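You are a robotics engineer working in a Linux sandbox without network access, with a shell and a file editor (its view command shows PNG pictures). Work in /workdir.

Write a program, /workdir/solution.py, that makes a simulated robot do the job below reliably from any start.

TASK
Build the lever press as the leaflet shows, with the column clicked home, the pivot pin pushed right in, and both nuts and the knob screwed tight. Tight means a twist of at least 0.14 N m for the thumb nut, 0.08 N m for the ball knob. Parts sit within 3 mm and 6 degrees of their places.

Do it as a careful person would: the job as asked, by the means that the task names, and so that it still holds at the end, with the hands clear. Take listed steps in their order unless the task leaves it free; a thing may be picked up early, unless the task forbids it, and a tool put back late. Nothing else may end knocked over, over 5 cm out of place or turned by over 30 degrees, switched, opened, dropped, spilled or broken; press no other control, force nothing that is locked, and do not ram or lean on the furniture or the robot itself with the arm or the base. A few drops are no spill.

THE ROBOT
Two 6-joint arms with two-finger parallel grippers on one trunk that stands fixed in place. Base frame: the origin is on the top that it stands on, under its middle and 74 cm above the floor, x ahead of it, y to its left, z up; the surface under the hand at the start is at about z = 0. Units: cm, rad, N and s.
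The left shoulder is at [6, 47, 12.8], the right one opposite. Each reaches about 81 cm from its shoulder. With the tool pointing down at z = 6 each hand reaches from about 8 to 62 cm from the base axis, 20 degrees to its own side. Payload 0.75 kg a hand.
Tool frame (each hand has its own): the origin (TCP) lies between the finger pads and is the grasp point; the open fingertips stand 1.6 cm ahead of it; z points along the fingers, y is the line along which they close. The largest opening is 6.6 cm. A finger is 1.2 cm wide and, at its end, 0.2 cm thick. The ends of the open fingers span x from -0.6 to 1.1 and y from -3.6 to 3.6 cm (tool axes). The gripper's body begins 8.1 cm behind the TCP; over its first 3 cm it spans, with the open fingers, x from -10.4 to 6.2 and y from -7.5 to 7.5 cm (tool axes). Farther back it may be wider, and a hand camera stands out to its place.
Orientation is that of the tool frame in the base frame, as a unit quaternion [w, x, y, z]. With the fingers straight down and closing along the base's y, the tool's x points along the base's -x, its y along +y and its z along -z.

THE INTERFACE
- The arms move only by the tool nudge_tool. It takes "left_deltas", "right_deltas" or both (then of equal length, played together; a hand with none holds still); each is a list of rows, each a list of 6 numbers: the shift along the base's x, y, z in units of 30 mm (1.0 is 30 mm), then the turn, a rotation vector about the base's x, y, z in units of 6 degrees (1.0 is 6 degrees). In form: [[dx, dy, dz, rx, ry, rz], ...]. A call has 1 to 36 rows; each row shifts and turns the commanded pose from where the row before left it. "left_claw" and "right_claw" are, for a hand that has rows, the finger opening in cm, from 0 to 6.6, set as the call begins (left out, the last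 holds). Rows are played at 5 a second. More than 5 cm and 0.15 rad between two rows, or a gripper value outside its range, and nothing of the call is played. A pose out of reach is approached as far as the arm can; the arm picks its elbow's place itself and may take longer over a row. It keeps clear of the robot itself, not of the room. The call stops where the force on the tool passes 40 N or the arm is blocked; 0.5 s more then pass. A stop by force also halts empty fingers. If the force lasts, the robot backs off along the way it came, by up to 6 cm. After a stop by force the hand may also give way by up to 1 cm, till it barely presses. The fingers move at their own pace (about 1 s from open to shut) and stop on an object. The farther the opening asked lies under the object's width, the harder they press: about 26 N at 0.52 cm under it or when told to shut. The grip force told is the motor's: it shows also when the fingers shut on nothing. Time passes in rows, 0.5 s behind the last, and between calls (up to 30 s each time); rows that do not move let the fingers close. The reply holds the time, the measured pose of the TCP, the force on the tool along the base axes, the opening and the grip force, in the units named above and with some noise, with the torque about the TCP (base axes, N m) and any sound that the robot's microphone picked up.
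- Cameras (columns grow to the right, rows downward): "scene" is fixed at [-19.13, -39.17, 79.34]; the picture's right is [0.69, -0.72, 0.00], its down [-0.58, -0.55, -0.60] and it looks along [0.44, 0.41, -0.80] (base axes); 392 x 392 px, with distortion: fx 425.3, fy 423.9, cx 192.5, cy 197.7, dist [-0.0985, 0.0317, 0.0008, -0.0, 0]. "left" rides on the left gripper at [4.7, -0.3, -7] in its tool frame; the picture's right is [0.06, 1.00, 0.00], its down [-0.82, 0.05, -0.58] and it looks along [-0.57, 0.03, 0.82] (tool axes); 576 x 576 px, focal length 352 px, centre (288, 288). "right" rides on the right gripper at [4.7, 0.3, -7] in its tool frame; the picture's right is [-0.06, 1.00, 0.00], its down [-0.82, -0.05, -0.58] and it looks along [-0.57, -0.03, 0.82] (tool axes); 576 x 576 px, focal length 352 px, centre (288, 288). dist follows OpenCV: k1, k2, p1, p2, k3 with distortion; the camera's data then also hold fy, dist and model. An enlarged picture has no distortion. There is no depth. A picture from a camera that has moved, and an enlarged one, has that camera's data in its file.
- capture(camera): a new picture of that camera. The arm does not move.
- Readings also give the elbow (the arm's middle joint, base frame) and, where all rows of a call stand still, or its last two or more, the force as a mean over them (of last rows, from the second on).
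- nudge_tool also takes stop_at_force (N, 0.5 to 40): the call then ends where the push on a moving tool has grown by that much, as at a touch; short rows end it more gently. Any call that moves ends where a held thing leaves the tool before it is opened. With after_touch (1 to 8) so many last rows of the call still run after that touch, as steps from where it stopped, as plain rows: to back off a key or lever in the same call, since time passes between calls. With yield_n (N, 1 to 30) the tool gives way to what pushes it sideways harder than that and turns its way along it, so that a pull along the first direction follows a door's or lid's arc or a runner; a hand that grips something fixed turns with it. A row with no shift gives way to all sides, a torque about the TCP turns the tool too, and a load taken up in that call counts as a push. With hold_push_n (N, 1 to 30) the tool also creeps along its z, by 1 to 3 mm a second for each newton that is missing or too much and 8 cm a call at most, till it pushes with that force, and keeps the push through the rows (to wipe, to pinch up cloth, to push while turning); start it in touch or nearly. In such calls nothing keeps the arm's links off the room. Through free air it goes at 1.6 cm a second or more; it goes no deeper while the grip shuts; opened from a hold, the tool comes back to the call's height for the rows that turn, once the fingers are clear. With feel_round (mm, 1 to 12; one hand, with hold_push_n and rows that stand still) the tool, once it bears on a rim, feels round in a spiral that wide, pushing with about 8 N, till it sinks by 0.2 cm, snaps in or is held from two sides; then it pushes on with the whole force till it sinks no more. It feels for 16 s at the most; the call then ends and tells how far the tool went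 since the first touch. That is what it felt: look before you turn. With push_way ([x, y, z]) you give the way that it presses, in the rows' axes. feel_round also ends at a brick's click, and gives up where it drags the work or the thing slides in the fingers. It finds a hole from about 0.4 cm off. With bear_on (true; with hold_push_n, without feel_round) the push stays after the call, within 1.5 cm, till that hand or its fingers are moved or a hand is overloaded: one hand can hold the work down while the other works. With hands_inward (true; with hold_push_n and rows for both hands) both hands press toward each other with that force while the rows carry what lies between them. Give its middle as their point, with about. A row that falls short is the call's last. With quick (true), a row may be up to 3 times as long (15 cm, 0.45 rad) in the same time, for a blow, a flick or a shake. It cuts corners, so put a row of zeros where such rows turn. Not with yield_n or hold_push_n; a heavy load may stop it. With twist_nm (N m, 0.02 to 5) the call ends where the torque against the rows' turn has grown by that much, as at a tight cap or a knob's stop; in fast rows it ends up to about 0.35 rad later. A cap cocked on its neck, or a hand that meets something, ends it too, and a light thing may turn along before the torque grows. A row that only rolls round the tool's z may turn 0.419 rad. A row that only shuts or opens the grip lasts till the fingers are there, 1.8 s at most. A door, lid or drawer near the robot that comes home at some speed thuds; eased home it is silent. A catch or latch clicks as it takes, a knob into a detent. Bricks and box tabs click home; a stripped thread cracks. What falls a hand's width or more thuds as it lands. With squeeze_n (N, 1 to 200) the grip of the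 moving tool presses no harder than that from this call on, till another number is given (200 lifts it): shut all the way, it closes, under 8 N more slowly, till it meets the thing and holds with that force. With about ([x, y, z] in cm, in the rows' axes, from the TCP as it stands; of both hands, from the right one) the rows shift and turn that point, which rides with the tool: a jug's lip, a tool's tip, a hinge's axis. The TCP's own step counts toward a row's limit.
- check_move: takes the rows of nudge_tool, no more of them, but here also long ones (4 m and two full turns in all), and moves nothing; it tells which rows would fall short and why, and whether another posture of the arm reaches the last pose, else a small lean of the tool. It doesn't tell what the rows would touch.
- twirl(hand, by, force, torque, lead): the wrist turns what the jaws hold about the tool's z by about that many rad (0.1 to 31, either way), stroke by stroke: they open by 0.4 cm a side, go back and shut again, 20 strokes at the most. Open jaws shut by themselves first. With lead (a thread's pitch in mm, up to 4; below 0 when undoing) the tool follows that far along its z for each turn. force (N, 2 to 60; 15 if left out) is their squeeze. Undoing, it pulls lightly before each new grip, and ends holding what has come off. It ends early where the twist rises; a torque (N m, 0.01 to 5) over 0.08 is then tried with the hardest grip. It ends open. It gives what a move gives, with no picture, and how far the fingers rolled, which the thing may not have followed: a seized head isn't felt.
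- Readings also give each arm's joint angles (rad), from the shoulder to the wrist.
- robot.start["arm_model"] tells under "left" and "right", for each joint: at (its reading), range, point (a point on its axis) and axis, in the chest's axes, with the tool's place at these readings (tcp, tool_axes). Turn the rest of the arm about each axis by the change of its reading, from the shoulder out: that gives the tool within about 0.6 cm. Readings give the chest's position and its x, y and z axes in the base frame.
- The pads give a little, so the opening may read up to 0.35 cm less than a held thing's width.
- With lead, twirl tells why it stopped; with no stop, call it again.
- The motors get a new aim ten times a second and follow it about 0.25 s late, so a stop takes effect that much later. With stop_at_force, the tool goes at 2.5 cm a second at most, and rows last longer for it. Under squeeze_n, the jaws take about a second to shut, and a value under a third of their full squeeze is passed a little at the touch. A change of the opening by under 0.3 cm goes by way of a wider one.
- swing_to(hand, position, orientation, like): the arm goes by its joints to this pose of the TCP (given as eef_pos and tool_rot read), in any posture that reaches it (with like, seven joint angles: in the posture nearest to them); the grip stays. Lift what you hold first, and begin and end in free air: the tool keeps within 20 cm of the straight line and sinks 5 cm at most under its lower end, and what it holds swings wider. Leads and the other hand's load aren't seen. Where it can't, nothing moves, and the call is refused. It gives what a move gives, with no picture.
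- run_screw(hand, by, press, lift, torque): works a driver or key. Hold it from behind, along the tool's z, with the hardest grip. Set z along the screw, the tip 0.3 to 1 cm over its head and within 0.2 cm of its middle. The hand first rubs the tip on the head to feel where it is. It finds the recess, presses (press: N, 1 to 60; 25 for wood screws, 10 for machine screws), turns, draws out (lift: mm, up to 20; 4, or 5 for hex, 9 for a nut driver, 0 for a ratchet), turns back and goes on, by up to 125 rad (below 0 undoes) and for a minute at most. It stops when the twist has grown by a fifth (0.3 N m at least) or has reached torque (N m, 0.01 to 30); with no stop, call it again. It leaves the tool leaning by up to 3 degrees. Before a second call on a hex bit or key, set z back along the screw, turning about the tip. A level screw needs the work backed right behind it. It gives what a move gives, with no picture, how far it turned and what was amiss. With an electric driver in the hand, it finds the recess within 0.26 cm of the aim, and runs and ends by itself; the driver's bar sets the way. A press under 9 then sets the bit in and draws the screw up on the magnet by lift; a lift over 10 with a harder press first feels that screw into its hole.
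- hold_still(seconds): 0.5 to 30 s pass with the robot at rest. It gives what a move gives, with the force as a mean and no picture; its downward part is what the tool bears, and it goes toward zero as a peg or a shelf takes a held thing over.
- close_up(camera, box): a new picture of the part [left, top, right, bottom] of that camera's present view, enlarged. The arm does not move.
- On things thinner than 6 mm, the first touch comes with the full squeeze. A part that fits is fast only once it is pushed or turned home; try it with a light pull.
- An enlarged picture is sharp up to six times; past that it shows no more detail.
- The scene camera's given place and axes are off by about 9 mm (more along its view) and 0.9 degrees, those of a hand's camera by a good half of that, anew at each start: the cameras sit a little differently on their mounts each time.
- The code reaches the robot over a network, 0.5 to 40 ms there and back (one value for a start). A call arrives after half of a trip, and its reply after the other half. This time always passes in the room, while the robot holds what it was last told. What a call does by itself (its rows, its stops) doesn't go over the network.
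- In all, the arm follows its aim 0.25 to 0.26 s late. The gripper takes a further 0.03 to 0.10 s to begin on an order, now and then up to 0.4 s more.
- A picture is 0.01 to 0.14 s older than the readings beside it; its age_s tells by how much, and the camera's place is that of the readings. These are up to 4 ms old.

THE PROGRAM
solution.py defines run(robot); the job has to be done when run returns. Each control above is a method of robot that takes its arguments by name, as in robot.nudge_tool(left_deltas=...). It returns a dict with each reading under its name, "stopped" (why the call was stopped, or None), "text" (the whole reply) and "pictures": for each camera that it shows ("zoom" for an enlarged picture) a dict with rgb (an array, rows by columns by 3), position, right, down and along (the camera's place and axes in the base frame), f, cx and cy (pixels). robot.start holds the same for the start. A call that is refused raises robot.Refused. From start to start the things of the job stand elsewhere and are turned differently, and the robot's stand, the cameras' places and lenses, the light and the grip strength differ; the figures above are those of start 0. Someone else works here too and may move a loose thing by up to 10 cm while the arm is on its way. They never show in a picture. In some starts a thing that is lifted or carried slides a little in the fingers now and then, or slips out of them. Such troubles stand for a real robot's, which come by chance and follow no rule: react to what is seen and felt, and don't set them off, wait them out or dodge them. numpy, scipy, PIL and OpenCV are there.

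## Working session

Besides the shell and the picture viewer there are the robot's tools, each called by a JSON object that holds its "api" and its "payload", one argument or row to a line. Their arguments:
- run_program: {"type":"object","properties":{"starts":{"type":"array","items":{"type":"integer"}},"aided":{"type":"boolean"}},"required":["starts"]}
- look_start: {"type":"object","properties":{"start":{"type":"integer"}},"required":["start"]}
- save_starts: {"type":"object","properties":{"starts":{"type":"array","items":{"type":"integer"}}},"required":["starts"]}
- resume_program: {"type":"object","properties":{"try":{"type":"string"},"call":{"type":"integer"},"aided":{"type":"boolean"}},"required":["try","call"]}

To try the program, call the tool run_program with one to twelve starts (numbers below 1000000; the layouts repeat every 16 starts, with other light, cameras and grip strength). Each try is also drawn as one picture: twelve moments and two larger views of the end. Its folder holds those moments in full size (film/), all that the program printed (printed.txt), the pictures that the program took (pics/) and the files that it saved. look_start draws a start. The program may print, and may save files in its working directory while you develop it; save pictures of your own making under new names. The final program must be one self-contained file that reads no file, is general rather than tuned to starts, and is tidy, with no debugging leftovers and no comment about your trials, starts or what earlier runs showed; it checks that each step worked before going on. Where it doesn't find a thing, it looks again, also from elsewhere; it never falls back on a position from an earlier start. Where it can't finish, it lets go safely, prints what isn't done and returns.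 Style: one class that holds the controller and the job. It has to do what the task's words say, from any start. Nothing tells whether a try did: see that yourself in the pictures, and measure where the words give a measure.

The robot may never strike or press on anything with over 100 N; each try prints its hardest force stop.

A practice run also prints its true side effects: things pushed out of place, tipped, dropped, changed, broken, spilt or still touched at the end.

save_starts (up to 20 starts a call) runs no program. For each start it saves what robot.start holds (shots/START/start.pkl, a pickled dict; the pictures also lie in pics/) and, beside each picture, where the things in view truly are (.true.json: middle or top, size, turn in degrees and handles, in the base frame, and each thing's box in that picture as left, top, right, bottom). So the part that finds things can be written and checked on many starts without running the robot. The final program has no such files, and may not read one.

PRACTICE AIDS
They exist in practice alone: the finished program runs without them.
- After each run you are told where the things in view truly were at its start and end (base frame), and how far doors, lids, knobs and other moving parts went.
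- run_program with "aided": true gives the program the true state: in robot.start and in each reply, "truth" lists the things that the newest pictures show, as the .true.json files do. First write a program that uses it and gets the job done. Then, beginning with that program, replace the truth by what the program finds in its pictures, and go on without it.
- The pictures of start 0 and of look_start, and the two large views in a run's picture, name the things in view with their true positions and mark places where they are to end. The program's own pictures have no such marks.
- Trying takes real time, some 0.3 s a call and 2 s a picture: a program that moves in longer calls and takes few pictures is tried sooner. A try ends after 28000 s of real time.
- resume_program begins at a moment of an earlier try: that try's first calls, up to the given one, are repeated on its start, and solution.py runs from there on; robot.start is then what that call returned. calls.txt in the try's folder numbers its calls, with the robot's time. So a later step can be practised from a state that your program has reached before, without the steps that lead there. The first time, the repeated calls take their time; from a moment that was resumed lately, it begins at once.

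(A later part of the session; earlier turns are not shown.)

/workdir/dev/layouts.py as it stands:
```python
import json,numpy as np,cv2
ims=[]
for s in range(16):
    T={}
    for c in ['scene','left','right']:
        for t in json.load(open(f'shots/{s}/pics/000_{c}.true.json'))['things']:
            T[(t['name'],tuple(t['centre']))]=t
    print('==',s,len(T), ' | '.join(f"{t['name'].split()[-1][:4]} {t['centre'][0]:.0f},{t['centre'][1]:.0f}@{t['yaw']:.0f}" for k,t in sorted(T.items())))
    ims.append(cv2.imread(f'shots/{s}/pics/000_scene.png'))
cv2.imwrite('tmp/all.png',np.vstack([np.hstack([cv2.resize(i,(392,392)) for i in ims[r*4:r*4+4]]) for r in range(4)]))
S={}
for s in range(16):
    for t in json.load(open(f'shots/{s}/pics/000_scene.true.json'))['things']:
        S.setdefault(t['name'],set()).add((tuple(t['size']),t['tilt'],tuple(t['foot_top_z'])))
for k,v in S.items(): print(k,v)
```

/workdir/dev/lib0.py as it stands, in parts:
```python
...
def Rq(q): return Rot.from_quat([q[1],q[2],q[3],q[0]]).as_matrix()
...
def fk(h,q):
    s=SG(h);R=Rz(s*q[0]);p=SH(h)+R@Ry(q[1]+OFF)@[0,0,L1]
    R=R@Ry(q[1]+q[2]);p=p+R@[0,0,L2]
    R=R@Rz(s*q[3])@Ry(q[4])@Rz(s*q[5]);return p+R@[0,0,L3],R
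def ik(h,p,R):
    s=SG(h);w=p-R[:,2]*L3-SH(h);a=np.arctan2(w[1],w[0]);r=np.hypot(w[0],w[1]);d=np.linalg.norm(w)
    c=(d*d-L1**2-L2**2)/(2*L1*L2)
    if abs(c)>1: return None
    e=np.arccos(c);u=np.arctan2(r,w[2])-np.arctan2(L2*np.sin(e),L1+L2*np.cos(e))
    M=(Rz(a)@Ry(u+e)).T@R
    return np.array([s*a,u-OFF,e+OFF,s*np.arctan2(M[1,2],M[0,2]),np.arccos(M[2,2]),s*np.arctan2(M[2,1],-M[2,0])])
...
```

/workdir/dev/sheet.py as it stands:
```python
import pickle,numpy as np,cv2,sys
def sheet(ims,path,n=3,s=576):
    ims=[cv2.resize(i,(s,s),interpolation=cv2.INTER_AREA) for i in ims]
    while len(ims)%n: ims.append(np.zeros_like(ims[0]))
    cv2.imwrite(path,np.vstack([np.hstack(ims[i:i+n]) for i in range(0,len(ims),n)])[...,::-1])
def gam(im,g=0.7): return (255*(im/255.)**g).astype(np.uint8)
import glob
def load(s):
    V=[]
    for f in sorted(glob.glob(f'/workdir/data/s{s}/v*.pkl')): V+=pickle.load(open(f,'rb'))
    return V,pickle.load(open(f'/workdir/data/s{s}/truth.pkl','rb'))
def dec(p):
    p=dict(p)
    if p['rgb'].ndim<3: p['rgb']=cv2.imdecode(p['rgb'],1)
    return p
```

View /workdir/start0/pics/000_scene.png

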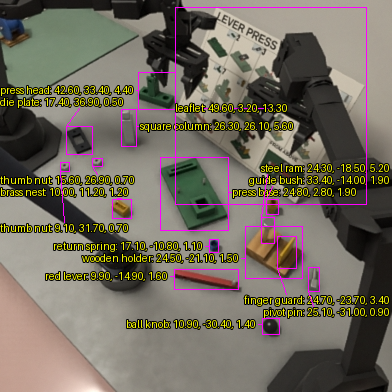

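View /workdir/start0/pics/000_right.png

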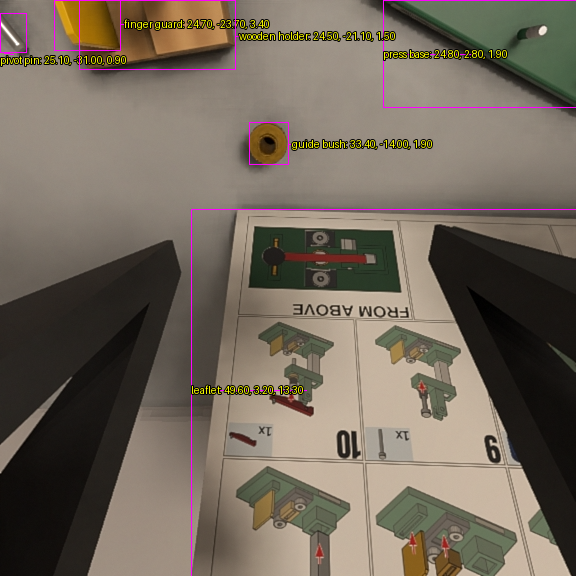

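```bash
cd /workdir && python3 dev/layouts.py | cut -c1-330 && python3 -c "
import sys; sys.path.insert(0,'dev')
from sheet import *
V,T=load(6)
print([(i,v['name'],v['h'][0]) for i,v in enumerate(V)])
for f in ('v1','v2'):
    D=pickle.load(open(f'data/{f}.pkl','rb'));print(type(D),len(D),[list(D[0].keys()) if isinstance(D[0],dict) else type(D[0])])
    print([d.get('name') for d in D] if isinstance(D[0],dict) else '')
"; ls runs/002_start0/pics runs/003_start0/pics | head -60
```

```text
== 0 16 knob 11,-30@51 | nest 10,11@-175 | plat 17,37@162 | guar 25,-24@-85 | bush 33,-14@13 | leaf 50,3@-94 | pin 25,-31@-62 | base 25,3@65 | head 43,33@-74 | leve 10,-15@-61 | spri 17,-11@49 | colu 26,26@-47 | ram 24,-18@-85 | nut 9,32@118 | nut 16,27@-116 | hold 24,-21@-85
== 1 16 knob 8,-34@15 | nest 28,7@-10 | plat 2,29@61 | guar 40,-26@-78 | bush 37,-43@-3 | leaf 56,-3@-89 | pin 10,-27@-121 | base 34,-7@176 | head 33,12@-179 | leve 24,-24@55 | spri 4,-10@3 | colu 34,19@-95 | ram 38,-21@-78 | nut 12,21@103 | nut 33,39@-145 | hold 39,-24@-78
== 2 15 knob 18,-37@103 | nest 25,6@171 | plat 18,-9@158 | guar 43,-36@-74 | bush 28,-48@152 | leaf 61,-15@-89 | pin 27,-38@-123 | base 39,-14@178 | head 42,32@-171 | leve 32,-31@-93 | colu 46,9@-123 | ram 41,-31@-74 | nut 20,11@-71 | nut 26,27@-71 | hold 42,-34@-74
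== 3 15 knob 13,-34@43 | nest 18,18@136 | plat 52,39@-81 | guar 39,-24@-76 | bush 22,-37@160 | leaf 58,-4@-93 | pin 35,-34@-102 | base 27,3@35 | head 28,42@-55 | leve 30,-17@-96 | spri 23,-10@138 | colu 47,25@-121 | ram 38,-19@-76 | nut 13,18@-90 | hold 38,-21@-76
== 4 15 knob 18,-32@90 | nest 36,19@29 | plat 16,24@-17 | guar 31,-24@-121 | bush 10,-9@-75 | leaf 50,12@-88 | pin 14,-20@-125 | base 20,4@36 | head 27,42@169 | leve 21,-20@-95 | spri 17,-26@90 | colu 23,28@-62 | ram 34,-19@-121 | nut -6,28@43 | hold 33,-22@-121
== 5 16 knob 5,-32@118 | nest 45,31@-108 | plat 38,41@46 | guar 36,-21@-85 | bush 10,-30@36 | leaf 54,-1@-88 | pin 21,-20@-98 | base 30,0@142 | head 31,13@4 | leve 29,-24@-85 | spri 21,-42@50 | colu 27,30@-58 | ram 35,-16@-85 | nut 10,24@46 | nut 22,44@-39 | hold 35,-18@-85
== 6 16 knob -0,-31@-52 | nest 3,28@47 | plat -11,37@-156 | guar 29,-20@-104 | bush 17,12@119 | leaf 46,5@-89 | pin 12,-27@-89 | base 20,-0@-158 | head 20,24@-96 | leve 8,-18@180 | spri 41,-32@106 | colu 27,30@-61 | ram 30,-15@-104 | nut 11,21@-106 | nut 25,37@78 | hold 30,-17@-104
== 7 16 knob 42,-44@52 | nest 40,42@10 | plat 40,14@-87 | guar 44,-20@-74 | bush 52,-27@160 | leaf 60,2@-88 | pin 21,-29@-114 | base 24,-2@52 | head 15,19@-93 | leve 32,-23@-88 | spri 37,-4@124 | colu 43,28@-95 | ram 43,-16@-74 | nut 13,32@-160 | nut 24,26@48 | hold 43,-18@-74
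== 8 16 knob 22,-36@164 | nest 26,12@-42 | plat 3,9@-82 | guar 35,-23@-84 | bush 41,-34@152 | leaf 55,-4@-89 | pin 9,-30@-73 | base 25,-4@-140 | head 44,26@67 | leve 22,-24@-136 | spri 40,-29@167 | colu 27,22@-48 | ram 34,-18@-84 | nut 9,36@-19 | nut 12,31@-29 | hold 35,-21@-84
== 9 16 knob 14,-36@-11 | nest 39,2@-141 | plat 33,32@-63 | guar 38,-23@-112 | bush 46,-34@-169 | leaf 56,-6@-90 | pin 23,-27@-100 | base 20,-6@30 | head 23,14@70 | leve 28,-25@-82 | spri 25,-37@-93 | colu 39,18@-95 | ram 40,-18@-112 | nut 14,35@70 | nut 31,18@-116 | hold 38,-20@-112
== 10 16 knob 25,-34@-90 | nest 33,35@-86 | plat 37,10@56 | guar 38,-31@-113 | bush 28,2@5 | leaf 57,5@-93 | pin 16,-18@-76 | base 16,10@-112 | head 34,24@-87 | leve 27,-17@-112 | spri 31,-7@-20 | colu 43,25@-101 | ram 40,-26@-113 | nut 20,42@119 | nut 20,33@73 | hold 39,-29@-113
== 11 16 knob 19,-40@-141 | nest 25,32@22 | plat 16,18@138 | guar 41,-30@-101 | bush 28,4@91 | leaf 57,9@-91 | pin 17,-28@-85 | base 23,-14@76 | head 39,16@129 | leve 33,-21@-90 | spri 37,-3@129 | colu 40,24@-75 | ram 42,-25@-101 | nut 19,31@117 | nut 34,44@-52 | hold 41,-27@-101
== 12 16 knob 26,-36@101 | nest 36,21@-84 | plat 23,26@-35 | guar 42,-30@-61 | bush 17,0@-144 | leaf 62,2@-90 | pin 16,-30@-65 | base 31,1@-57 | head 45,14@-92 | leve 31,-28@-89 | spri 41,-16@84 | colu 38,29@-102 | ram 39,-26@-61 | nut 27,47@-146 | nut 31,39@-179 | hold 40,-28@-61
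== 13 15 nest 33,33@108 | plat 42,11@-156 | guar 38,-14@-76 | bush 28,-47@-72 | leaf 59,-2@-94 | pin 35,-33@-107 | base 25,3@92 | head 52,38@79 | leve 26,-15@130 | spri 15,-26@69 | colu 55,24@-99 | ram 37,-8@-76 | nut 19,39@-96 | nut 34,19@-39 | hold 37,-11@-76
== 14 16 knob 21,-40@-175 | nest 33,6@-58 | plat 5,23@88 | guar 36,-33@-60 | bush 8,-21@-52 | leaf 56,-3@-90 | pin 12,-35@-119 | base 16,-1@-110 | head 18,41@39 | leve 37,-8@154 | spri 18,-23@-38 | colu 37,17@-57 | ram 33,-29@-60 | nut 17,20@35 | nut 22,33@153 | hold 34,-31@-60
== 15 16 knob 23,-45@-59 | nest 21,4@16 | plat 42,12@-117 | guar 36,-26@-80 | bush 27,11@31 | leaf 60,3@-86 | pin 14,-27@-123 | base 37,-3@-96 | head 36,29@-70 | leve 23,-15@-124 | spri 44,-29@56 | colu 39,20@-50 | ram 35,-21@-80 | nut 13,24@140 | nut 38,44@174 | hold 35,-24@-80
press base {((19.0, 9.6, 3.8), 0, (0.0, 3.8))}
die plate {((4.0, 8.8, 1.0), 0, (0.0, 1.0))}
brass nest {((2.2, 3.6, 2.3), 0, (0.0, 2.3))}
press head {((10.1, 3.4, 8.8), 0, (0.0, 8.8))}
guide bush {((2.5, 2.6, 3.7), 0, (0.0, 3.7))}
return spring {((1.9, 2.0, 2.2), 0, (0.0, 2.2))}
steel ram {((2.2, 2.2, 9.6), 0, (0.4, 10.0))}
finger guard {((0.5, 5.6, 6.0), 0, (0.4, 6.4))}
red lever {((13.0, 1.2, 3.2), 0, (0.0, 3.2))}
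pivot pin {((2.0, 1.7, 4.9), 90, (0.0, 1.7))}
thumb nut {((2.2, 2.3, 1.4), 0, (0.0, 1.4))}
square column {((2.4, 2.4, 11.2), 0, (0.0, 11.3))}
ball knob {((2.9, 3.0, 2.7), 0, (0.0, 2.7))}
wooden holder {((9.6, 7.2, 3.0), 0, (0.0, 3.0))}
leaflet {((42.0, 19.3, 26.5), 0, (0.0, 26.5))}
[(0, 'press base', 'l'), (1, 'press base', 'l'), (2, 'press base', 'l'), (3, 'press base', 'l'), (4, 'press base', 'l'), (5, 'press base', 'l'), (6, 'press base', 'l'), (7, 'press base', 'l'), (8, 'press base', 'l'), (9, 'press base', 'l'), (10, 'press base', 'l'), (11, 'press base', 'l'), (12, 'press head', 'l'), (13, 'press head', 'l'), (14, 'press head', 'l'), (15, 'press head', 'l'), (16, 'press head', 'l'), (17, 'thumb nut', 'l'), (18, 'thumb nut', 'l'), (19, 'thumb nut', 'l'), (20, 'thumb nut', 'l'), (21, 'thumb nut', 'l'), (22, 'square column', 'l'), (23, 'square column', 'l'), (24, 'square column', 'l'), (25, 'square column', 'l'), (26, 'square column', 'l'), (27, 'fingers', 'l'), (28, 'fingers', 'l'), (29, 'fingers', 'l'), (30, 'fingers', 'l'), (31, 'fingers', 'l'), (32, 'press base', 'r'), (33, 'press base', 'r'), (34, 'press base', 'r'), (35, 'press base', 'r'), (36, 'press base', 'r'), (37, 'press base', 'r'), (38, 'press base', 'r'), (39, 'press base', 'r'), (40, 'press base', 'r'), (41, 'press base', 'r'), (42, 'press base', 'r'), (43, 'press base', 'r'), (44, 'guide bush', 'r'), (45, 'guide bush', 'r'), (46, 'guide bush', 'r'), (47, 'guide bush', 'r'), (48, 'guide bush', 'r'), (49, 'wooden holder', 'r'), (50, 'wooden holder', 'r'), (51, 'wooden holder', 'r'), (52, 'wooden holder', 'r'), (53, 'wooden holder', 'r'), (54, 'red lever', 'r'), (55, 'red lever', 'r'), (56, 'red lever', 'r'), (57, 'red lever', 'r'), (58, 'red lever', 'r'), (59, 'pivot pin', 'r'), (60, 'pivot pin', 'r'),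 (61, 'pivot pin', 'r'), (62, 'pivot pin', 'r'), (63, 'pivot pin', 'r'), (64, 'ball knob', 'r'), (65, 'ball knob', 'r'), (66, 'ball knob', 'r'), (67, 'ball knob', 'r'), (68, 'ball knob', 'r'), (69, 'fingers', 'r'), (70, 'fingers', 'r'), (71, 'fingers', 'r'), (72, 'fingers', 'r'), (73, 'fingers', 'r'), (74, 'other', 'l'), (75, 'other', 'l'), (76, 'other', 'l'), (77, 'other', 'l'), (78, 'other', 'l')]
<class 'list'> 18 [['name', 'k', 'h', 'pic', 'zoom', 'st', 'truth']]
['press base', 'die plate', 'die plate', 'die plate', 'die plate', 'thumb nut', 'thumb nut', 'thumb nut', 'thumb nut', 'brass nest', 'brass nest', 'square column', 'square column', 'square column', 'press head', 'guide bush', 'guide bush', 'guide bush']
<class 'list'> 19 [['name', 'k', 'h', 'pic', 'zoom', 'st', 'truth']]
['return spring', 'return spring', 'wooden holder', 'wooden holder', 'wooden holder', 'steel ram', 'steel ram', 'steel ram', 'red lever', 'red lever', 'red lever', 'pivot pin', 'pivot pin', 'pivot pin', 'pivot pin', 'ball knob', 'ball knob', 'ball knob', 'ball knob']
runs/002_start0/pics:
000_left.json
000_left.png
000_right.json
000_right.png
000_scene.json
000_scene.png
003_right.json
003_right.png
004_zoom.json
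004_zoom.png
005_zoom.json
005_zoom.png
006_zoom.json
006_zoom.png
007_zoom.json
007_zoom.png
008_zoom.json
008_zoom.png
009_zoom.json
009_zoom.png
010_zoom.json
010_zoom.png
011_zoom.json
011_zoom.png
012_zoom.json
012_zoom.png

runs/003_start0/pics:
000_left.json
000_left.png
000_right.json
000_right.png
000_scene.json
000_scene.png
```

View /workdir/tmp/all.png

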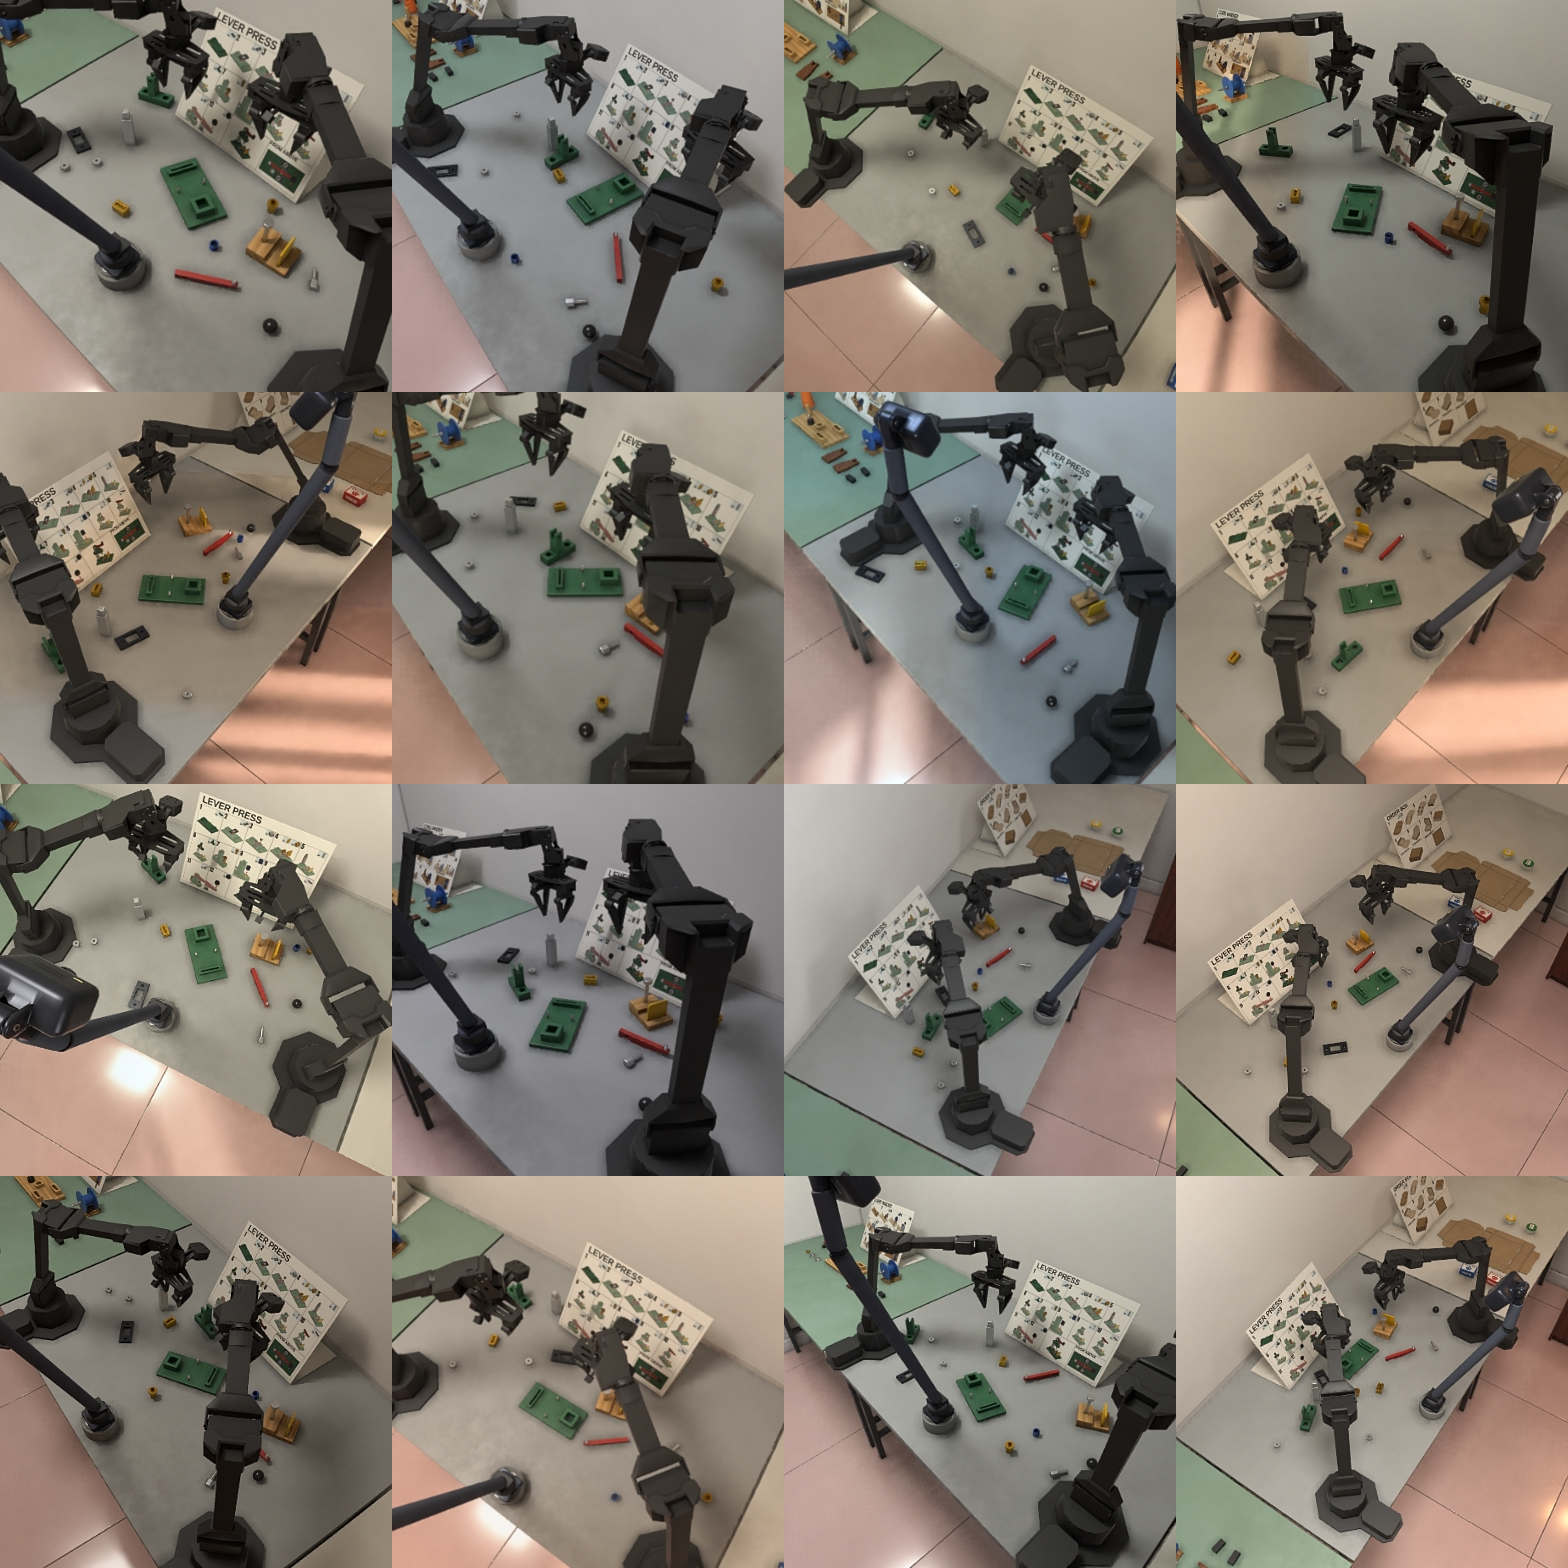

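```bash
cd /workdir && python3 -c "
import cv2,numpy as np
ims=[cv2.imread(f'runs/002_start0/pics/{i:03d}_zoom.png') for i in range(4,13)]
im=np.vstack([np.hstack(ims[r*3:r*3+3]) for r in range(3)])
cv2.imwrite('tmp/a.png',cv2.resize((255*(im[::-1,::-1]/255.)**.7).astype(np.uint8),(1500,1500),interpolation=cv2.INTER_AREA))
"; cat tmp/t.py
```

```text
import sys; sys.path.insert(0,'/workdir/dev')
from pm import *
from sheet import *
from lib0 import Rq,fk,ik
V,T=load(7);W,mount,O=pickle.load(open('/workdir/data/cal7.pkl','rb'))
off={'left':([.4,.4,-.1,-1.3,.3,2.5],[0,.1,.3]),'right':([.6,.2,-.2,-2.1,-1.9,.9],[-.9,.1,.1])}
def tool(st,h):
    p,R=fk(h,np.delete(st[h+'_joint angles'],2)+np.radians(off[h][0]));return frame(p+off[h][1],R)
S={'leaflet':build('leaflet')};P=true_pose([t for t in T if t['name']=='leaflet'][0],S);L=[]
for v in V:
    h=v['h'];M=inv(tool(v['st'],h)@mount[h][1])@P;c=carry(M,S['leaflet'].corners);u=c[:,:2]/c[:,2:]
    L.append((((abs(u)<.8).all(1)&(c[:,2]>0)).sum(),len(L),M))
sheet([draw(prepare(dec(V[i]['pic'])),S['leaflet'],M)[::-1,::-1] for _,i,M in sorted(L,key=lambda l:-l[0])[:8:2]],'tmp/a.png',4,480)
```

View /workdir/tmp/a.png

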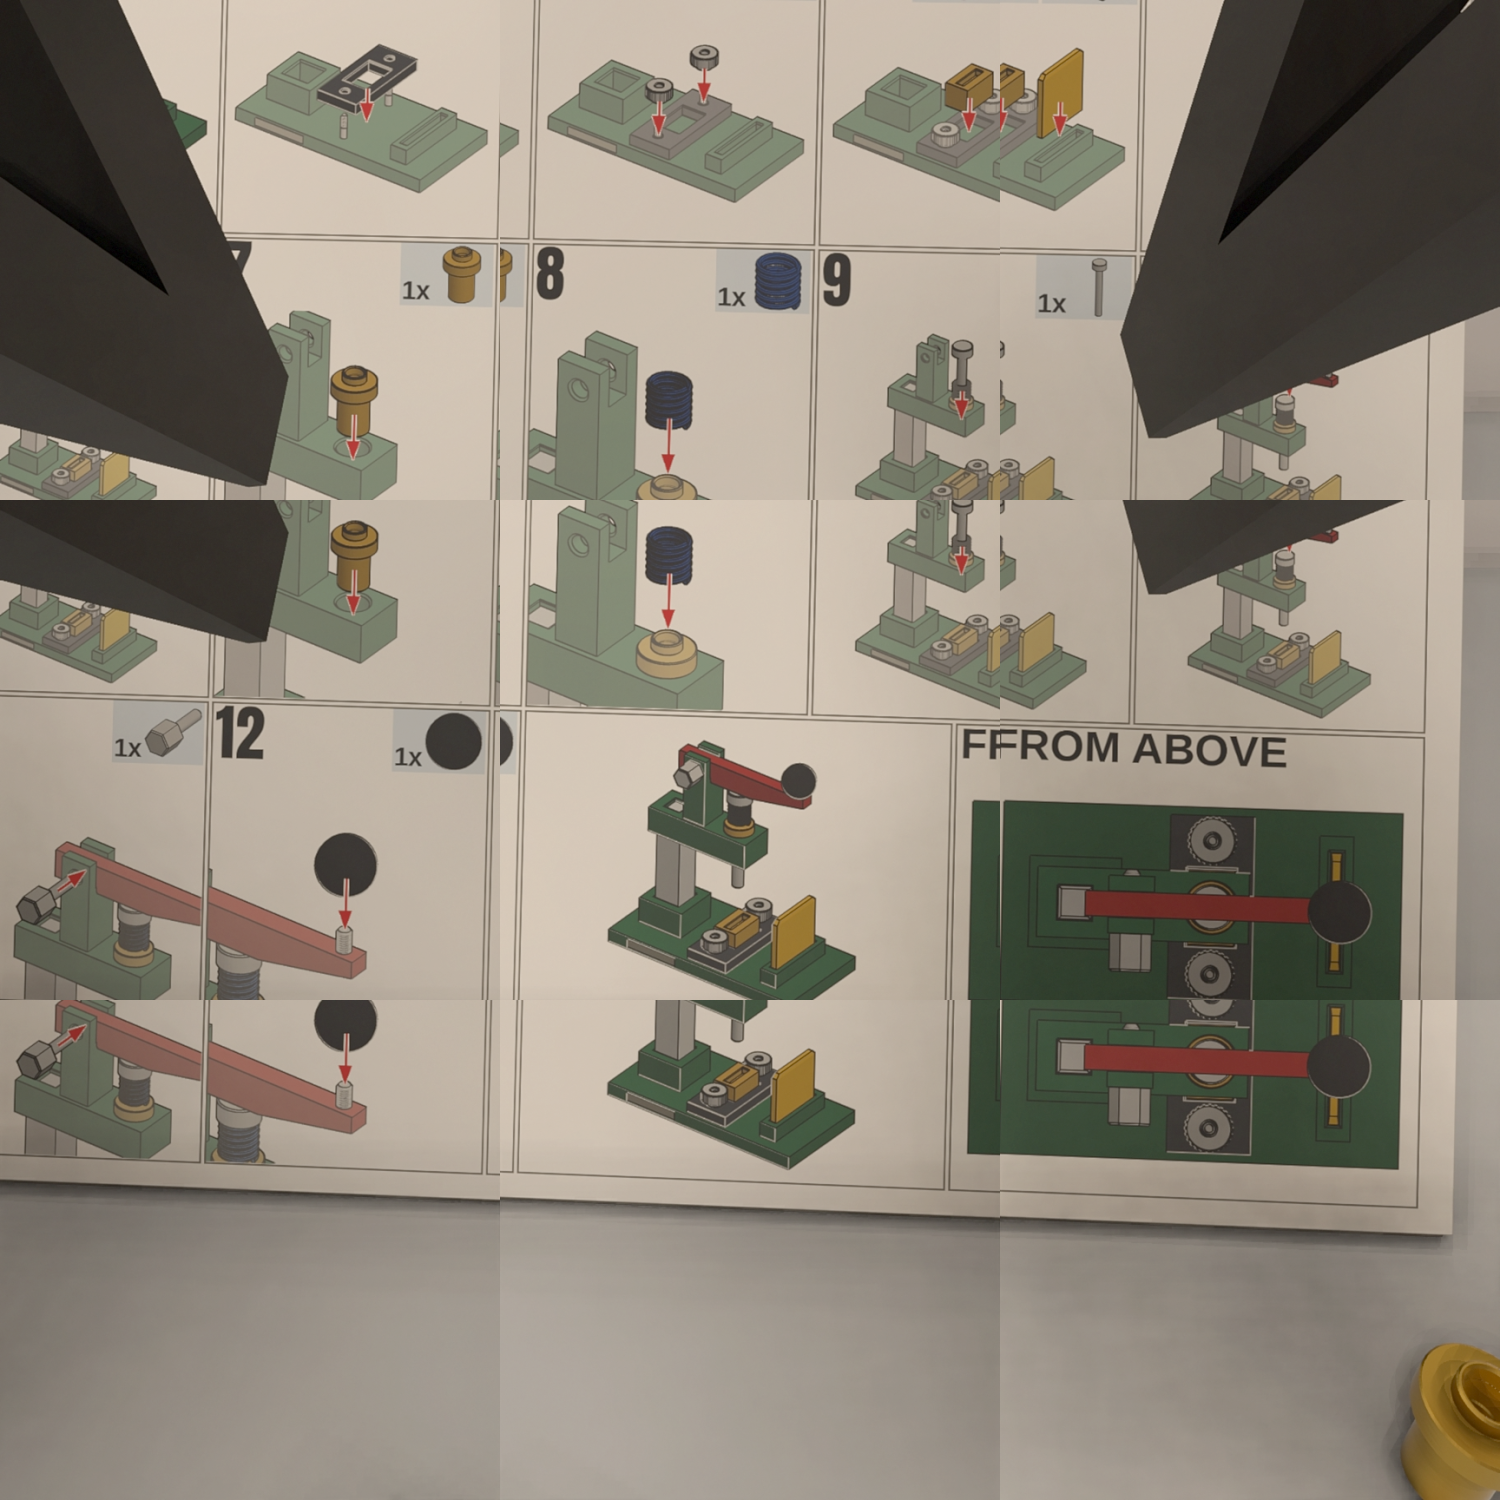

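```bash
cd /workdir && cat runs/006_start7/solution.py; cat dev/ctl1.py dev/ctl2.py; ls runs/006_start7; head -c 900 runs/007_start7/calls.txt
```

```text
import sys; sys.path.insert(0,'/workdir/dev')
from lib0 import *
def run(robot):
    b=B(robot);log=[]
    for h,p,yaw in (('right',[20,0,14],1.2),('left',[28,30,14],-.2)):
        o='left' if h=='right' else 'right'
        jgo(b,o,[28,-45*SG(o),25],DOWN)
        R=Rz(yaw)@DOWN;qq=Rot.from_matrix(R).as_quat()
        b.st=robot.swing_to(hand=h,position=p,orientation=[qq[3],*qq[:3]]);b.cmd[h]=(np.array(p,float),R);b.show(h)
        b.by(h,[0,0,0]);b.by(h,[0,0,0])
        q0=ik(h,*b.cmd[h])
        for j in range(6):
            for d in np.r_[1:9,7:-9:-1,-7:1]*[.003,.004,.003,.006,.005,.005][j]:
                q=q0+np.eye(6)[j]*d;r=b.go(h,*fk(h,q),n=1,pad=2,quiet=True)
                log.append((h,j,q,np.delete(r[h+'_joint angles'],2),np.r_[r[h+'_wrist_force'],r[h+'_ft_torque']],r[h+'_eef_pos'],r[h+'_tool_rot']))
    pickle.dump(log,open('log.pkl','wb'))
import sys; sys.path.insert(0,'/workdir/dev')
from pm import *
import pickle
from lib0 import ik,fk,SH,SG,Rz,Ry,OFF,Rq
np.set_printoptions(precision=2,suppress=True,linewidth=200)
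def scatter(series,path,n=6,s=300):
    ims=[]
    for title,sets in series:
        im=np.full((s,s,3),255,np.uint8);A=np.vstack([np.c_[x,y] for x,y in sets]);lo=np.percentile(A,.5,axis=0);hi=np.percentile(A,99.5,axis=0);m=(hi-lo)*.1+1e-9;lo-=m;hi+=m
        f=lambda p:(int((p[0]-lo[0])/(hi[0]-lo[0])*s),int(s-(p[1]-lo[1])/(hi[1]-lo[1])*s))
        cv2.line(im,f((0,lo[1])),f((0,hi[1])),(200,200,200));cv2.line(im,f((lo[0],0)),f((hi[0],0)),(200,200,200))
        for k,(x,y) in enumerate(sets):
            for p in zip(x,y): cv2.circle(im,f(p),2,[(255,0,0),(0,160,0),(0,0,255),(200,0,200),(0,150,220),(0,0,0)][k%6],-1)
        cv2.putText(im,f'{title} x[{lo[0]:.1f},{hi[0]:.1f}] y[{lo[1]:.2f},{hi[1]:.2f}]',(3,12),0,.4,(0,0,0));cv2.rectangle(im,(0,0),(s-1,s-1),(0,0,0));ims.append(im)
    while len(ims)%n: ims.append(ims[0]*0)
    cv2.imwrite(path,np.vstack([np.hstack(ims[i:i+n]) for i in range(0,len(ims),n)]))
def jac(h,q):
    p,R=fk(h,q);J=[]
    for e in np.eye(6):
        p1,R1=fk(h,q+1e-5*e);J.append(np.r_[(p1-p)/100,rotvec(R1@R.T)]/1e-5)
    return np.array(J).T
if __name__=='__main__':
    D=[]
    for s in (6,7,11):
        W,mount,O=pickle.load(open(f'/workdir/data/cal{s}.pkl','rb'))
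        for h in('left','right'):
            E=[];T=[]
            for o in O:
                if o['h']!=h: continue
                st=o['st'];q=np.delete(st[h+'_joint angles'],2);E.append((ik(h,*o['cmd'])-q)*1000);T.append(-jac(h,q).T@np.r_[st[h+'_wrist_force'],st[h+'_ft_torque']])
            D.append((np.array(E),np.array(T)))
    scatter([(f'j{j}',[(E[:,j],T[:,j]) for E,T in D]) for j in range(6)],'/workdir/tmp/a.png')
import sys; sys.path.insert(0,'/workdir/dev')
from ctl1 import *
L=pickle.load(open(sys.argv[1]+'/log.pkl','rb'));S=[]
for h in('right','left'):
    A=[l for l in L if l[0]==h];qc=np.array([l[2] for l in A]);q=np.array([l[3] for l in A]);F=np.array([l[4] for l in A]);J=np.array([l[1] for l in A]);q0=qc[-1]
    for j in range(6): S.append((f'{h[0]}{j}',[((qc-q0)[J==j,j][k]*1000,(q-q0)[J==j,j][k]*1000) for k in(slice(0,8),slice(8,24),slice(24,32))]))
    E=qc-q;K=np.linalg.lstsq(np.c_[E,np.ones(len(E))],F,rcond=None)[0];print('resid',(F-np.c_[E,np.ones(len(E))]@K).std(0),F.std(0));print((-jac(h,q0).T@K.T).round(1));print((-jac(h,q0)[:3].T@K.T[:3]).round(1))
    print('fk',np.std([fk(h,l[3])[0]-l[5] for l in A],0),np.mean([fk(h,l[3])[0]-l[5] for l in A],0))
scatter(S,'/workdir/tmp/a.png')
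calls.txt
film
film.png
log.pkl
pics
printed.txt
solution.py
1 4.5 s nudge_tool
2 6.4 s swing_to
3 8.2 s nudge_tool
4 9.9 s nudge_tool
5 11.7 s nudge_tool
6 13.4 s nudge_tool
7 15.1 s nudge_tool
8 16.9 s nudge_tool
9 18.6 s nudge_tool
10 20.4 s nudge_tool
11 22.1 s nudge_tool
12 23.9 s nudge_tool
13 25.6 s nudge_tool
14 27.3 s nudge_tool
15 28.6 s swing_to
16 30.3 s nudge_tool
17 32.1 s nudge_tool
18 33.8 s nudge_tool
19 35.5 s nudge_tool
20 37.3 s nudge_tool
21 39.0 s nudge_tool
22 40.8 s nudge_tool
23 42.5 s nudge_tool
24 44.3 s nudge_tool
25 46.0 s nudge_tool
26 47.8 s nudge_tool
27 49.5 s nudge_tool
28 50.7 s swing_to
29 52.5 s nudge_tool
30 54.2 s nudge_tool
31 56.0 s nudge_tool
32 57.7 s nudge_tool
33 59.5 s nudge_tool
34 61.2 s nudge_tool
35 63.0 s nudge_tool
36 64.7 s nudge_tool
37 66.4 s nudge_tool
38 68.2 s nudge_tool
39 69.9 s nudge_tool
40 71.7 s nudge_tool
41 73.0 s swing_to
42 74.8 s nudge_tool
43 76.5 s nudge_tool
44 78.2 s nudge_to
```

```bash
cd /workdir && python3 tmp/t.py; python3 -c "
import pickle
d=pickle.load(open('shots/0/start.pkl','rb'))
print(d['arm_model']['left']); print({k:v for k,v in d['pictures']['left'].items() if k!='rgb'})"
```

```text
{'at': [0.89082, 0.21677, 0.0, 1.32959, -0.0007, 1.6071, 0.89029], 'range': [[-3.05433, 3.05433], [-1.81514, 1.22173], [0.0, 0.0], [0.03491, 3.10669], [-3.05433, 3.05433], [-1.8326, 2.19911], [-3.05433, 3.05433]], 'point': [[6.0, 47.0, -4.8], [6.0, 47.0, 0.0], [6.0, 47.0, 0.0], [13.71, 37.46, 28.02], [26.29, 21.91, 28.51], [32.57, 14.14, 28.75], [32.5, 14.24, 18.28]], 'axis': [[0.0, 0.0, -1.0], [0.7776, 0.6288, 0.0], [0.0, 0.0, 0.0], [0.7776, 0.6288, 0.0], [-0.6286, 0.7774, -0.0244], [0.7776, 0.6288, 0.0007], [0.007, -0.0097, 0.9999]], 'slides': [False, False, False, False, False, False, False], 'tcp':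 [32.44, 14.33, 8.78], 'tool_axes': [[-1.0, -0.0004, 0.0062], [-0.0003, 1.0, 0.0097], [-0.0062, 0.0097, -0.9999]]}
{'position': array([27.73, 14.03, 28.55]), 'right': array([-0.0613,  0.998 ,  0.0095]), 'down': array([0.8195, 0.0449, 0.5713]), 'along': array([ 0.5697,  0.0428, -0.8207]), 'f': 352.4, 'cx': 288.0, 'cy': 288.0, 'age_s': 0.042}
```

View /workdir/tmp/a.png

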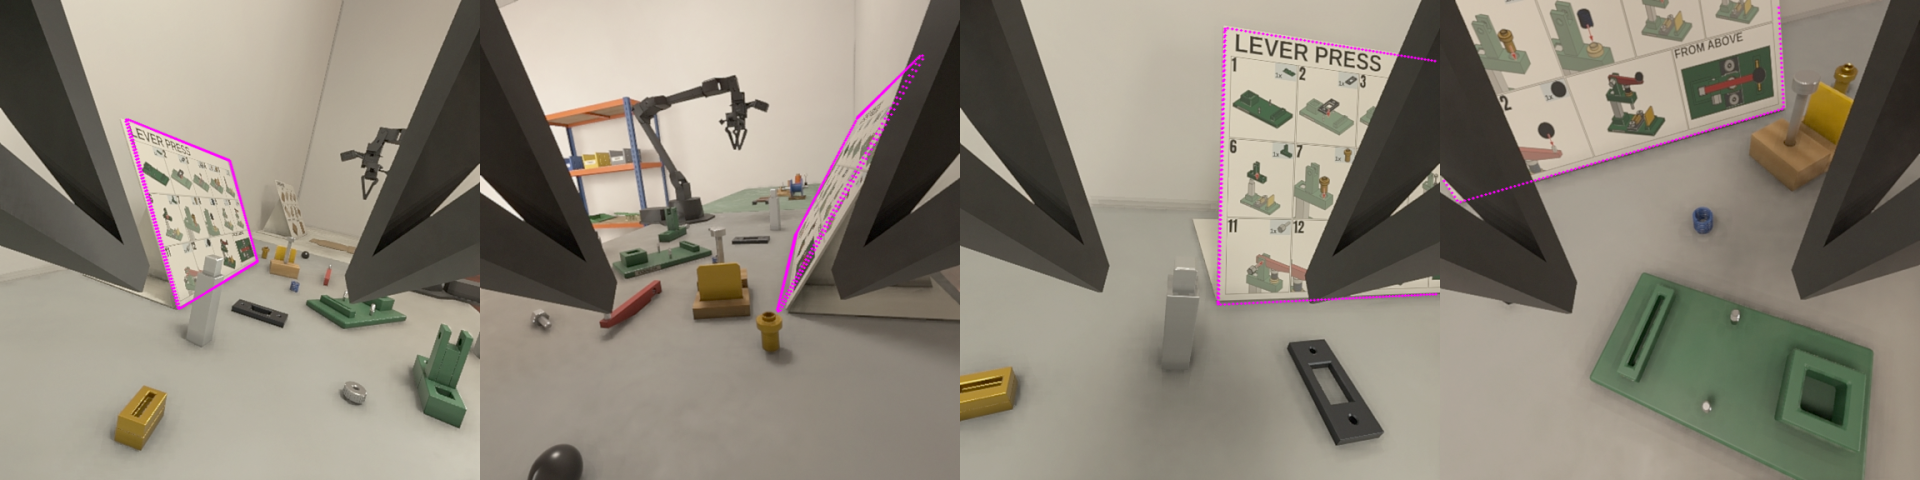

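```bash
cd /workdir && python3 dev/ctl2.py runs/006_start7 >/dev/null; python3 - <<'E'
import sys; sys.path.insert(0,'/workdir/dev')
from ctl1 import *
L=pickle.load(open('runs/006_start7/log.pkl','rb'))
A=[l for l in L if l[0]=='right'];q0=A[-1][2]
np.set_printoptions(precision=1)
for l in A[32:64:2]+A[96:160:2]:
    print(l[1],((l[2]-q0)*1000)[l[1]].round(0),(ik('right',np.array(l[5]),Rq(l[6]))-q0)*1000,(l[3]-q0)*1000,(np.array(l[5])-fk('right',q0)[0])*10)
E
```

```text
1 4.0 [-0.2 12.5 11.  -2.3 -1.   3.5] [-0.3 15.1  8.9 -2.   1.4  2.7] [-0.1 -2.3 -9.4]
1 12.0 [ 0.2 17.8  7.7 -1.3  1.3  3.8] [-0.3 18.1  8.9 -2.   1.4  2.7] [ -0.4  -1.9 -11. ]
1 20.0 [-0.3 28.3  7.3 -1.2  4.   3.3] [-0.3 29.1  8.9 -2.   2.4  2.7] [ -0.3  -2.4 -16. ]
1 28.0 [-0.6 29.7  8.  -0.7 -3.6  3. ] [-0.3 29.1 10.9 -2.  -5.6  2.7] [  0.1  -1.1 -16.9]
1 28.0 [-0.5 36.7  9.6 -0.6  0.5  3. ] [-0.3 37.1  8.9 -2.   1.4  2.7] [ -0.3  -2.3 -20.8]
1 20.0 [ 0.2 38.7  5.1  0.7  4.6  3.5] [-0.3 37.1  6.9  2.   2.4  2.7] [ -0.8  -1.9 -20.4]
1 12.0 [-0.  37.3  7.   1.   1.3  3.3] [-0.3 37.1  6.9  2.   2.4  2.7] [ -0.7  -1.7 -20.3]
1 4.0 [ 0.3 36.9  6.3 -1.8  2.1  3.9] [-0.3 37.1  6.9 -2.   2.4  2.7] [ -0.3  -1.8 -19.9]
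1 -4.0 [ 0.3 36.5  4.3 -1.8  4.6  3.9] [-0.3 36.1  4.9  0.   2.4  2.7] [ -0.3  -1.8 -19.1]
1 -12.0 [-1.1 34.1  5.2 -0.   2.   2.3] [-0.3 36.1  3.9  0.   2.4  2.7] [  0.1  -1.6 -18.2]
1 -20.0 [-0.6 25.9  3.2  2.4  2.5  2.6] [-0.3 27.1  3.9  2.   2.4  2.7] [ -0.5  -1.  -13.6]
1 -28.0 [-1.1 15.2  5.3 -0.8  0.8  2.5] [-0.3 16.1  3.9 -2.   2.4  2.7] [ 0.3 -1.4 -9. ]
1 -28.0 [-0.9 14.4  4.2 -0.8  2.6  2.6] [-0.3 15.1  3.9 -2.   2.4  2.7] [ 0.2 -1.5 -8.3]
1 -20.0 [-0.1 13.7  4.4 -2.   1.6  3.5] [-0.3 13.1  4.9 -2.   1.4  2.7] [ 0.1 -1.3 -8. ]
1 -12.0 [-0.2 13.1  6.4 -2.   0.2  3.4] [-0.3 13.1  6.9 -2.   1.4  2.7] [ 0.1 -1.5 -8.3]
1 -4.0 [-0.8 13.5  8.4  1.1 -4.7  0.9] [-0.3 13.1 10.9  0.  -5.6  2.7] [-0.1 -0.9 -9.1]
3 6.0 [-0.  15.   9.2  2.1 -2.7  3.2] [-0.3 16.1  8.9  2.  -2.6  2.7] [ -0.8  -1.3 -10.1]
3 18.0 [-0.1 16.3  8.  19.  -1.   2.5] [-0.3 16.1  8.9 21.  -2.6  0.7] [ -4.   -0.4 -10.3]
3 30.0 [-0.4 16.1  9.3 24.6 -1.6  1.7] [-0.3 16.1  8.9 26.  -2.6  0.7] [ -5.   -0.3 -10.6]
3 42.0 [-1.  15.2 12.6 41.  -9.2  0.9] [-0.3 16.1 10.9 40.  -7.6  0.7] [ -7.6   1.3 -11. ]
3 42.0 [-1.  17.3  7.9 42.9  2.   1. ] [-0.3 16.1 10.9 44.  -0.6  0.7] [ -8.3   0.3 -10.6]
3 30.0 [-0.6 16.8  9.3 31.6 -0.1  2.4] [-0.3 16.1 10.9 33.  -0.6  0.7] [ -6.3  -0.2 -10.9]
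3 18.0 [-0.7 15.4 11.9 23.1 -2.1  0.4] [-0.3 16.1 11.9 23.  -2.6  0.7] [ -4.7  -0.9 -11. ]
3 6.0 [-0.2 16.6 10.4 10.2 -1.8  2.2] [-0.3 16.1 11.9 10.  -2.6  0.7] [ -2.4  -1.3 -11.2]
3 -6.0 [-0.8 17.5  8.5 -2.7 -0.7  1.3] [-0.3 16.1 10.9 -3.  -2.6  0.7] [  0.4  -1.9 -11.1]
3 -18.0 [ -0.2  15.8  10.7 -12.4  -3.6   2.9] [ -0.3  16.1  10.9 -12.   -2.6   0.7] [  2.   -2.3 -10.9]
3 -30.0 [ -0.3  16.3   8.  -24.    0.2   2.8] [ -0.3  16.1   6.9 -24.    1.4   0.7] [  4.2  -3.1 -10.3]
3 -42.0 [  0.6  16.3   8.1 -40.9  -1.5   3.8] [  1.7  16.1   8.9 -42.   -0.6   2.7] [  7.1  -3.6 -10.2]
3 -42.0 [  1.   15.5   8.8 -42.2  -2.9   4.3] [  1.7  16.1   6.9 -42.   -0.6   2.7] [  7.2  -3.5 -10. ]
3 -30.0 [  1.2  17.4   5.4 -35.3   0.6   3.8] [  1.7  16.1   6.9 -35.   -0.6   2.7] [  5.8  -3.  -10. ]
3 -18.0 [  1.2  17.3   5.7 -25.2   0.1   4.4] [  1.7  16.1   6.9 -24.   -0.6   2.7] [  3.9  -2.4 -10.1]
3 -6.0 [ 0.7 16.7  7.5 -9.6 -1.   2.3] [  1.7  16.1   6.9 -10.   -0.6   2.7] [  1.1  -1.8 -10.4]
4 5.0 [ 1.7 16.8  7.5 -0.1  4.2  3.6] [ 1.7 18.1  6.9  2.   4.4  2.7] [ -1.5  -2.1 -10.4]
4 15.0 [ 1.1 17.3  7.   1.2  5.7  2.8] [ 1.7 18.1  6.9  2.   4.4  2.7] [ -1.5  -2.3 -10.5]
4 25.0 [ 0.3 17.3  8.6  1.3 16.9  3.7] [-0.3 18.1  8.9  2.  18.4  2.7] [ -1.9  -4.9 -10.9]
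4 35.0 [ 0.8 16.9 10.4  0.2 26.8  4.3] [-0.3 18.1 10.9  2.  28.4  2.7] [ -2.6  -7.2 -11.1]
4 35.0 [-0.2 17.8  9.   1.1 31.6  3.2] [-0.3 18.1 10.9  0.  30.4  2.7] [ -2.5  -7.9 -11.1]
4 25.0 [ 0.1 15.9 10.9  0.1 27.2  3.5] [-0.3 18.1  8.9  2.  28.4  2.7] [ -2.3  -7.5 -10.8]
4 15.0 [ 0.4 16.9  9.  -1.5 16.7  4. ] [-0.3 18.1  8.9 -2.  18.4  2.7] [ -1.4  -5.1 -10.8]
4 5.0 [-0.4 17.   8.  -1.3 14.7  3.2] [-0.3 18.1  6.9 -2.  14.4  2.7] [ -0.9  -4.6 -10.6]
4 -5.0 [-0.4 17.6  7.1 -0.8 -3.4  1.5] [-0.3 18.1  6.9  0.  -2.6  2.7] [  0.1  -0.9 -10.7]
4 -15.0 [-0.7 16.7  7.1 -0.2 -8.2  1.1] [-0.3 18.1  6.9  0.  -7.6  2.7] [  0.4  -0.  -10.3]
4 -25.0 [ -0.3  19.2  -1.2  -0.6 -12.4   1.5] [ -0.3  18.1   1.9   0.  -12.6   2.7] [ 1.1  2.7 -9.1]
4 -35.0 [ -0.2  17.8   1.7  -0.7 -26.8   1.6] [ -0.3  18.1   1.9   0.  -26.6   2.7] [ 1.7  4.8 -9.3]
4 -35.0 [ -0.3  18.6   1.9   0.2 -36.1   1.4] [ -0.3  18.1   1.9   0.  -37.6   2.7] [ 2.1  6.6 -9.7]
4 -25.0 [ -0.4  18.6   2.8  -0.7 -28.6   1.5] [ -0.3  18.1   3.9   0.  -28.6   2.7] [  1.8   4.9 -10. ]
4 -15.0 [ -0.3  18.3  10.1  -0.9 -19.9   1.6] [ -0.3  18.1  10.9   0.  -19.6   2.7] [  0.8   1.6 -12. ]
4 -5.0 [ -0.4  17.6  10.6  -0.2 -12.6   1.4] [ -0.3  18.1  10.9   0.  -12.6   2.7] [  0.3   0.1 -11.8]
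```

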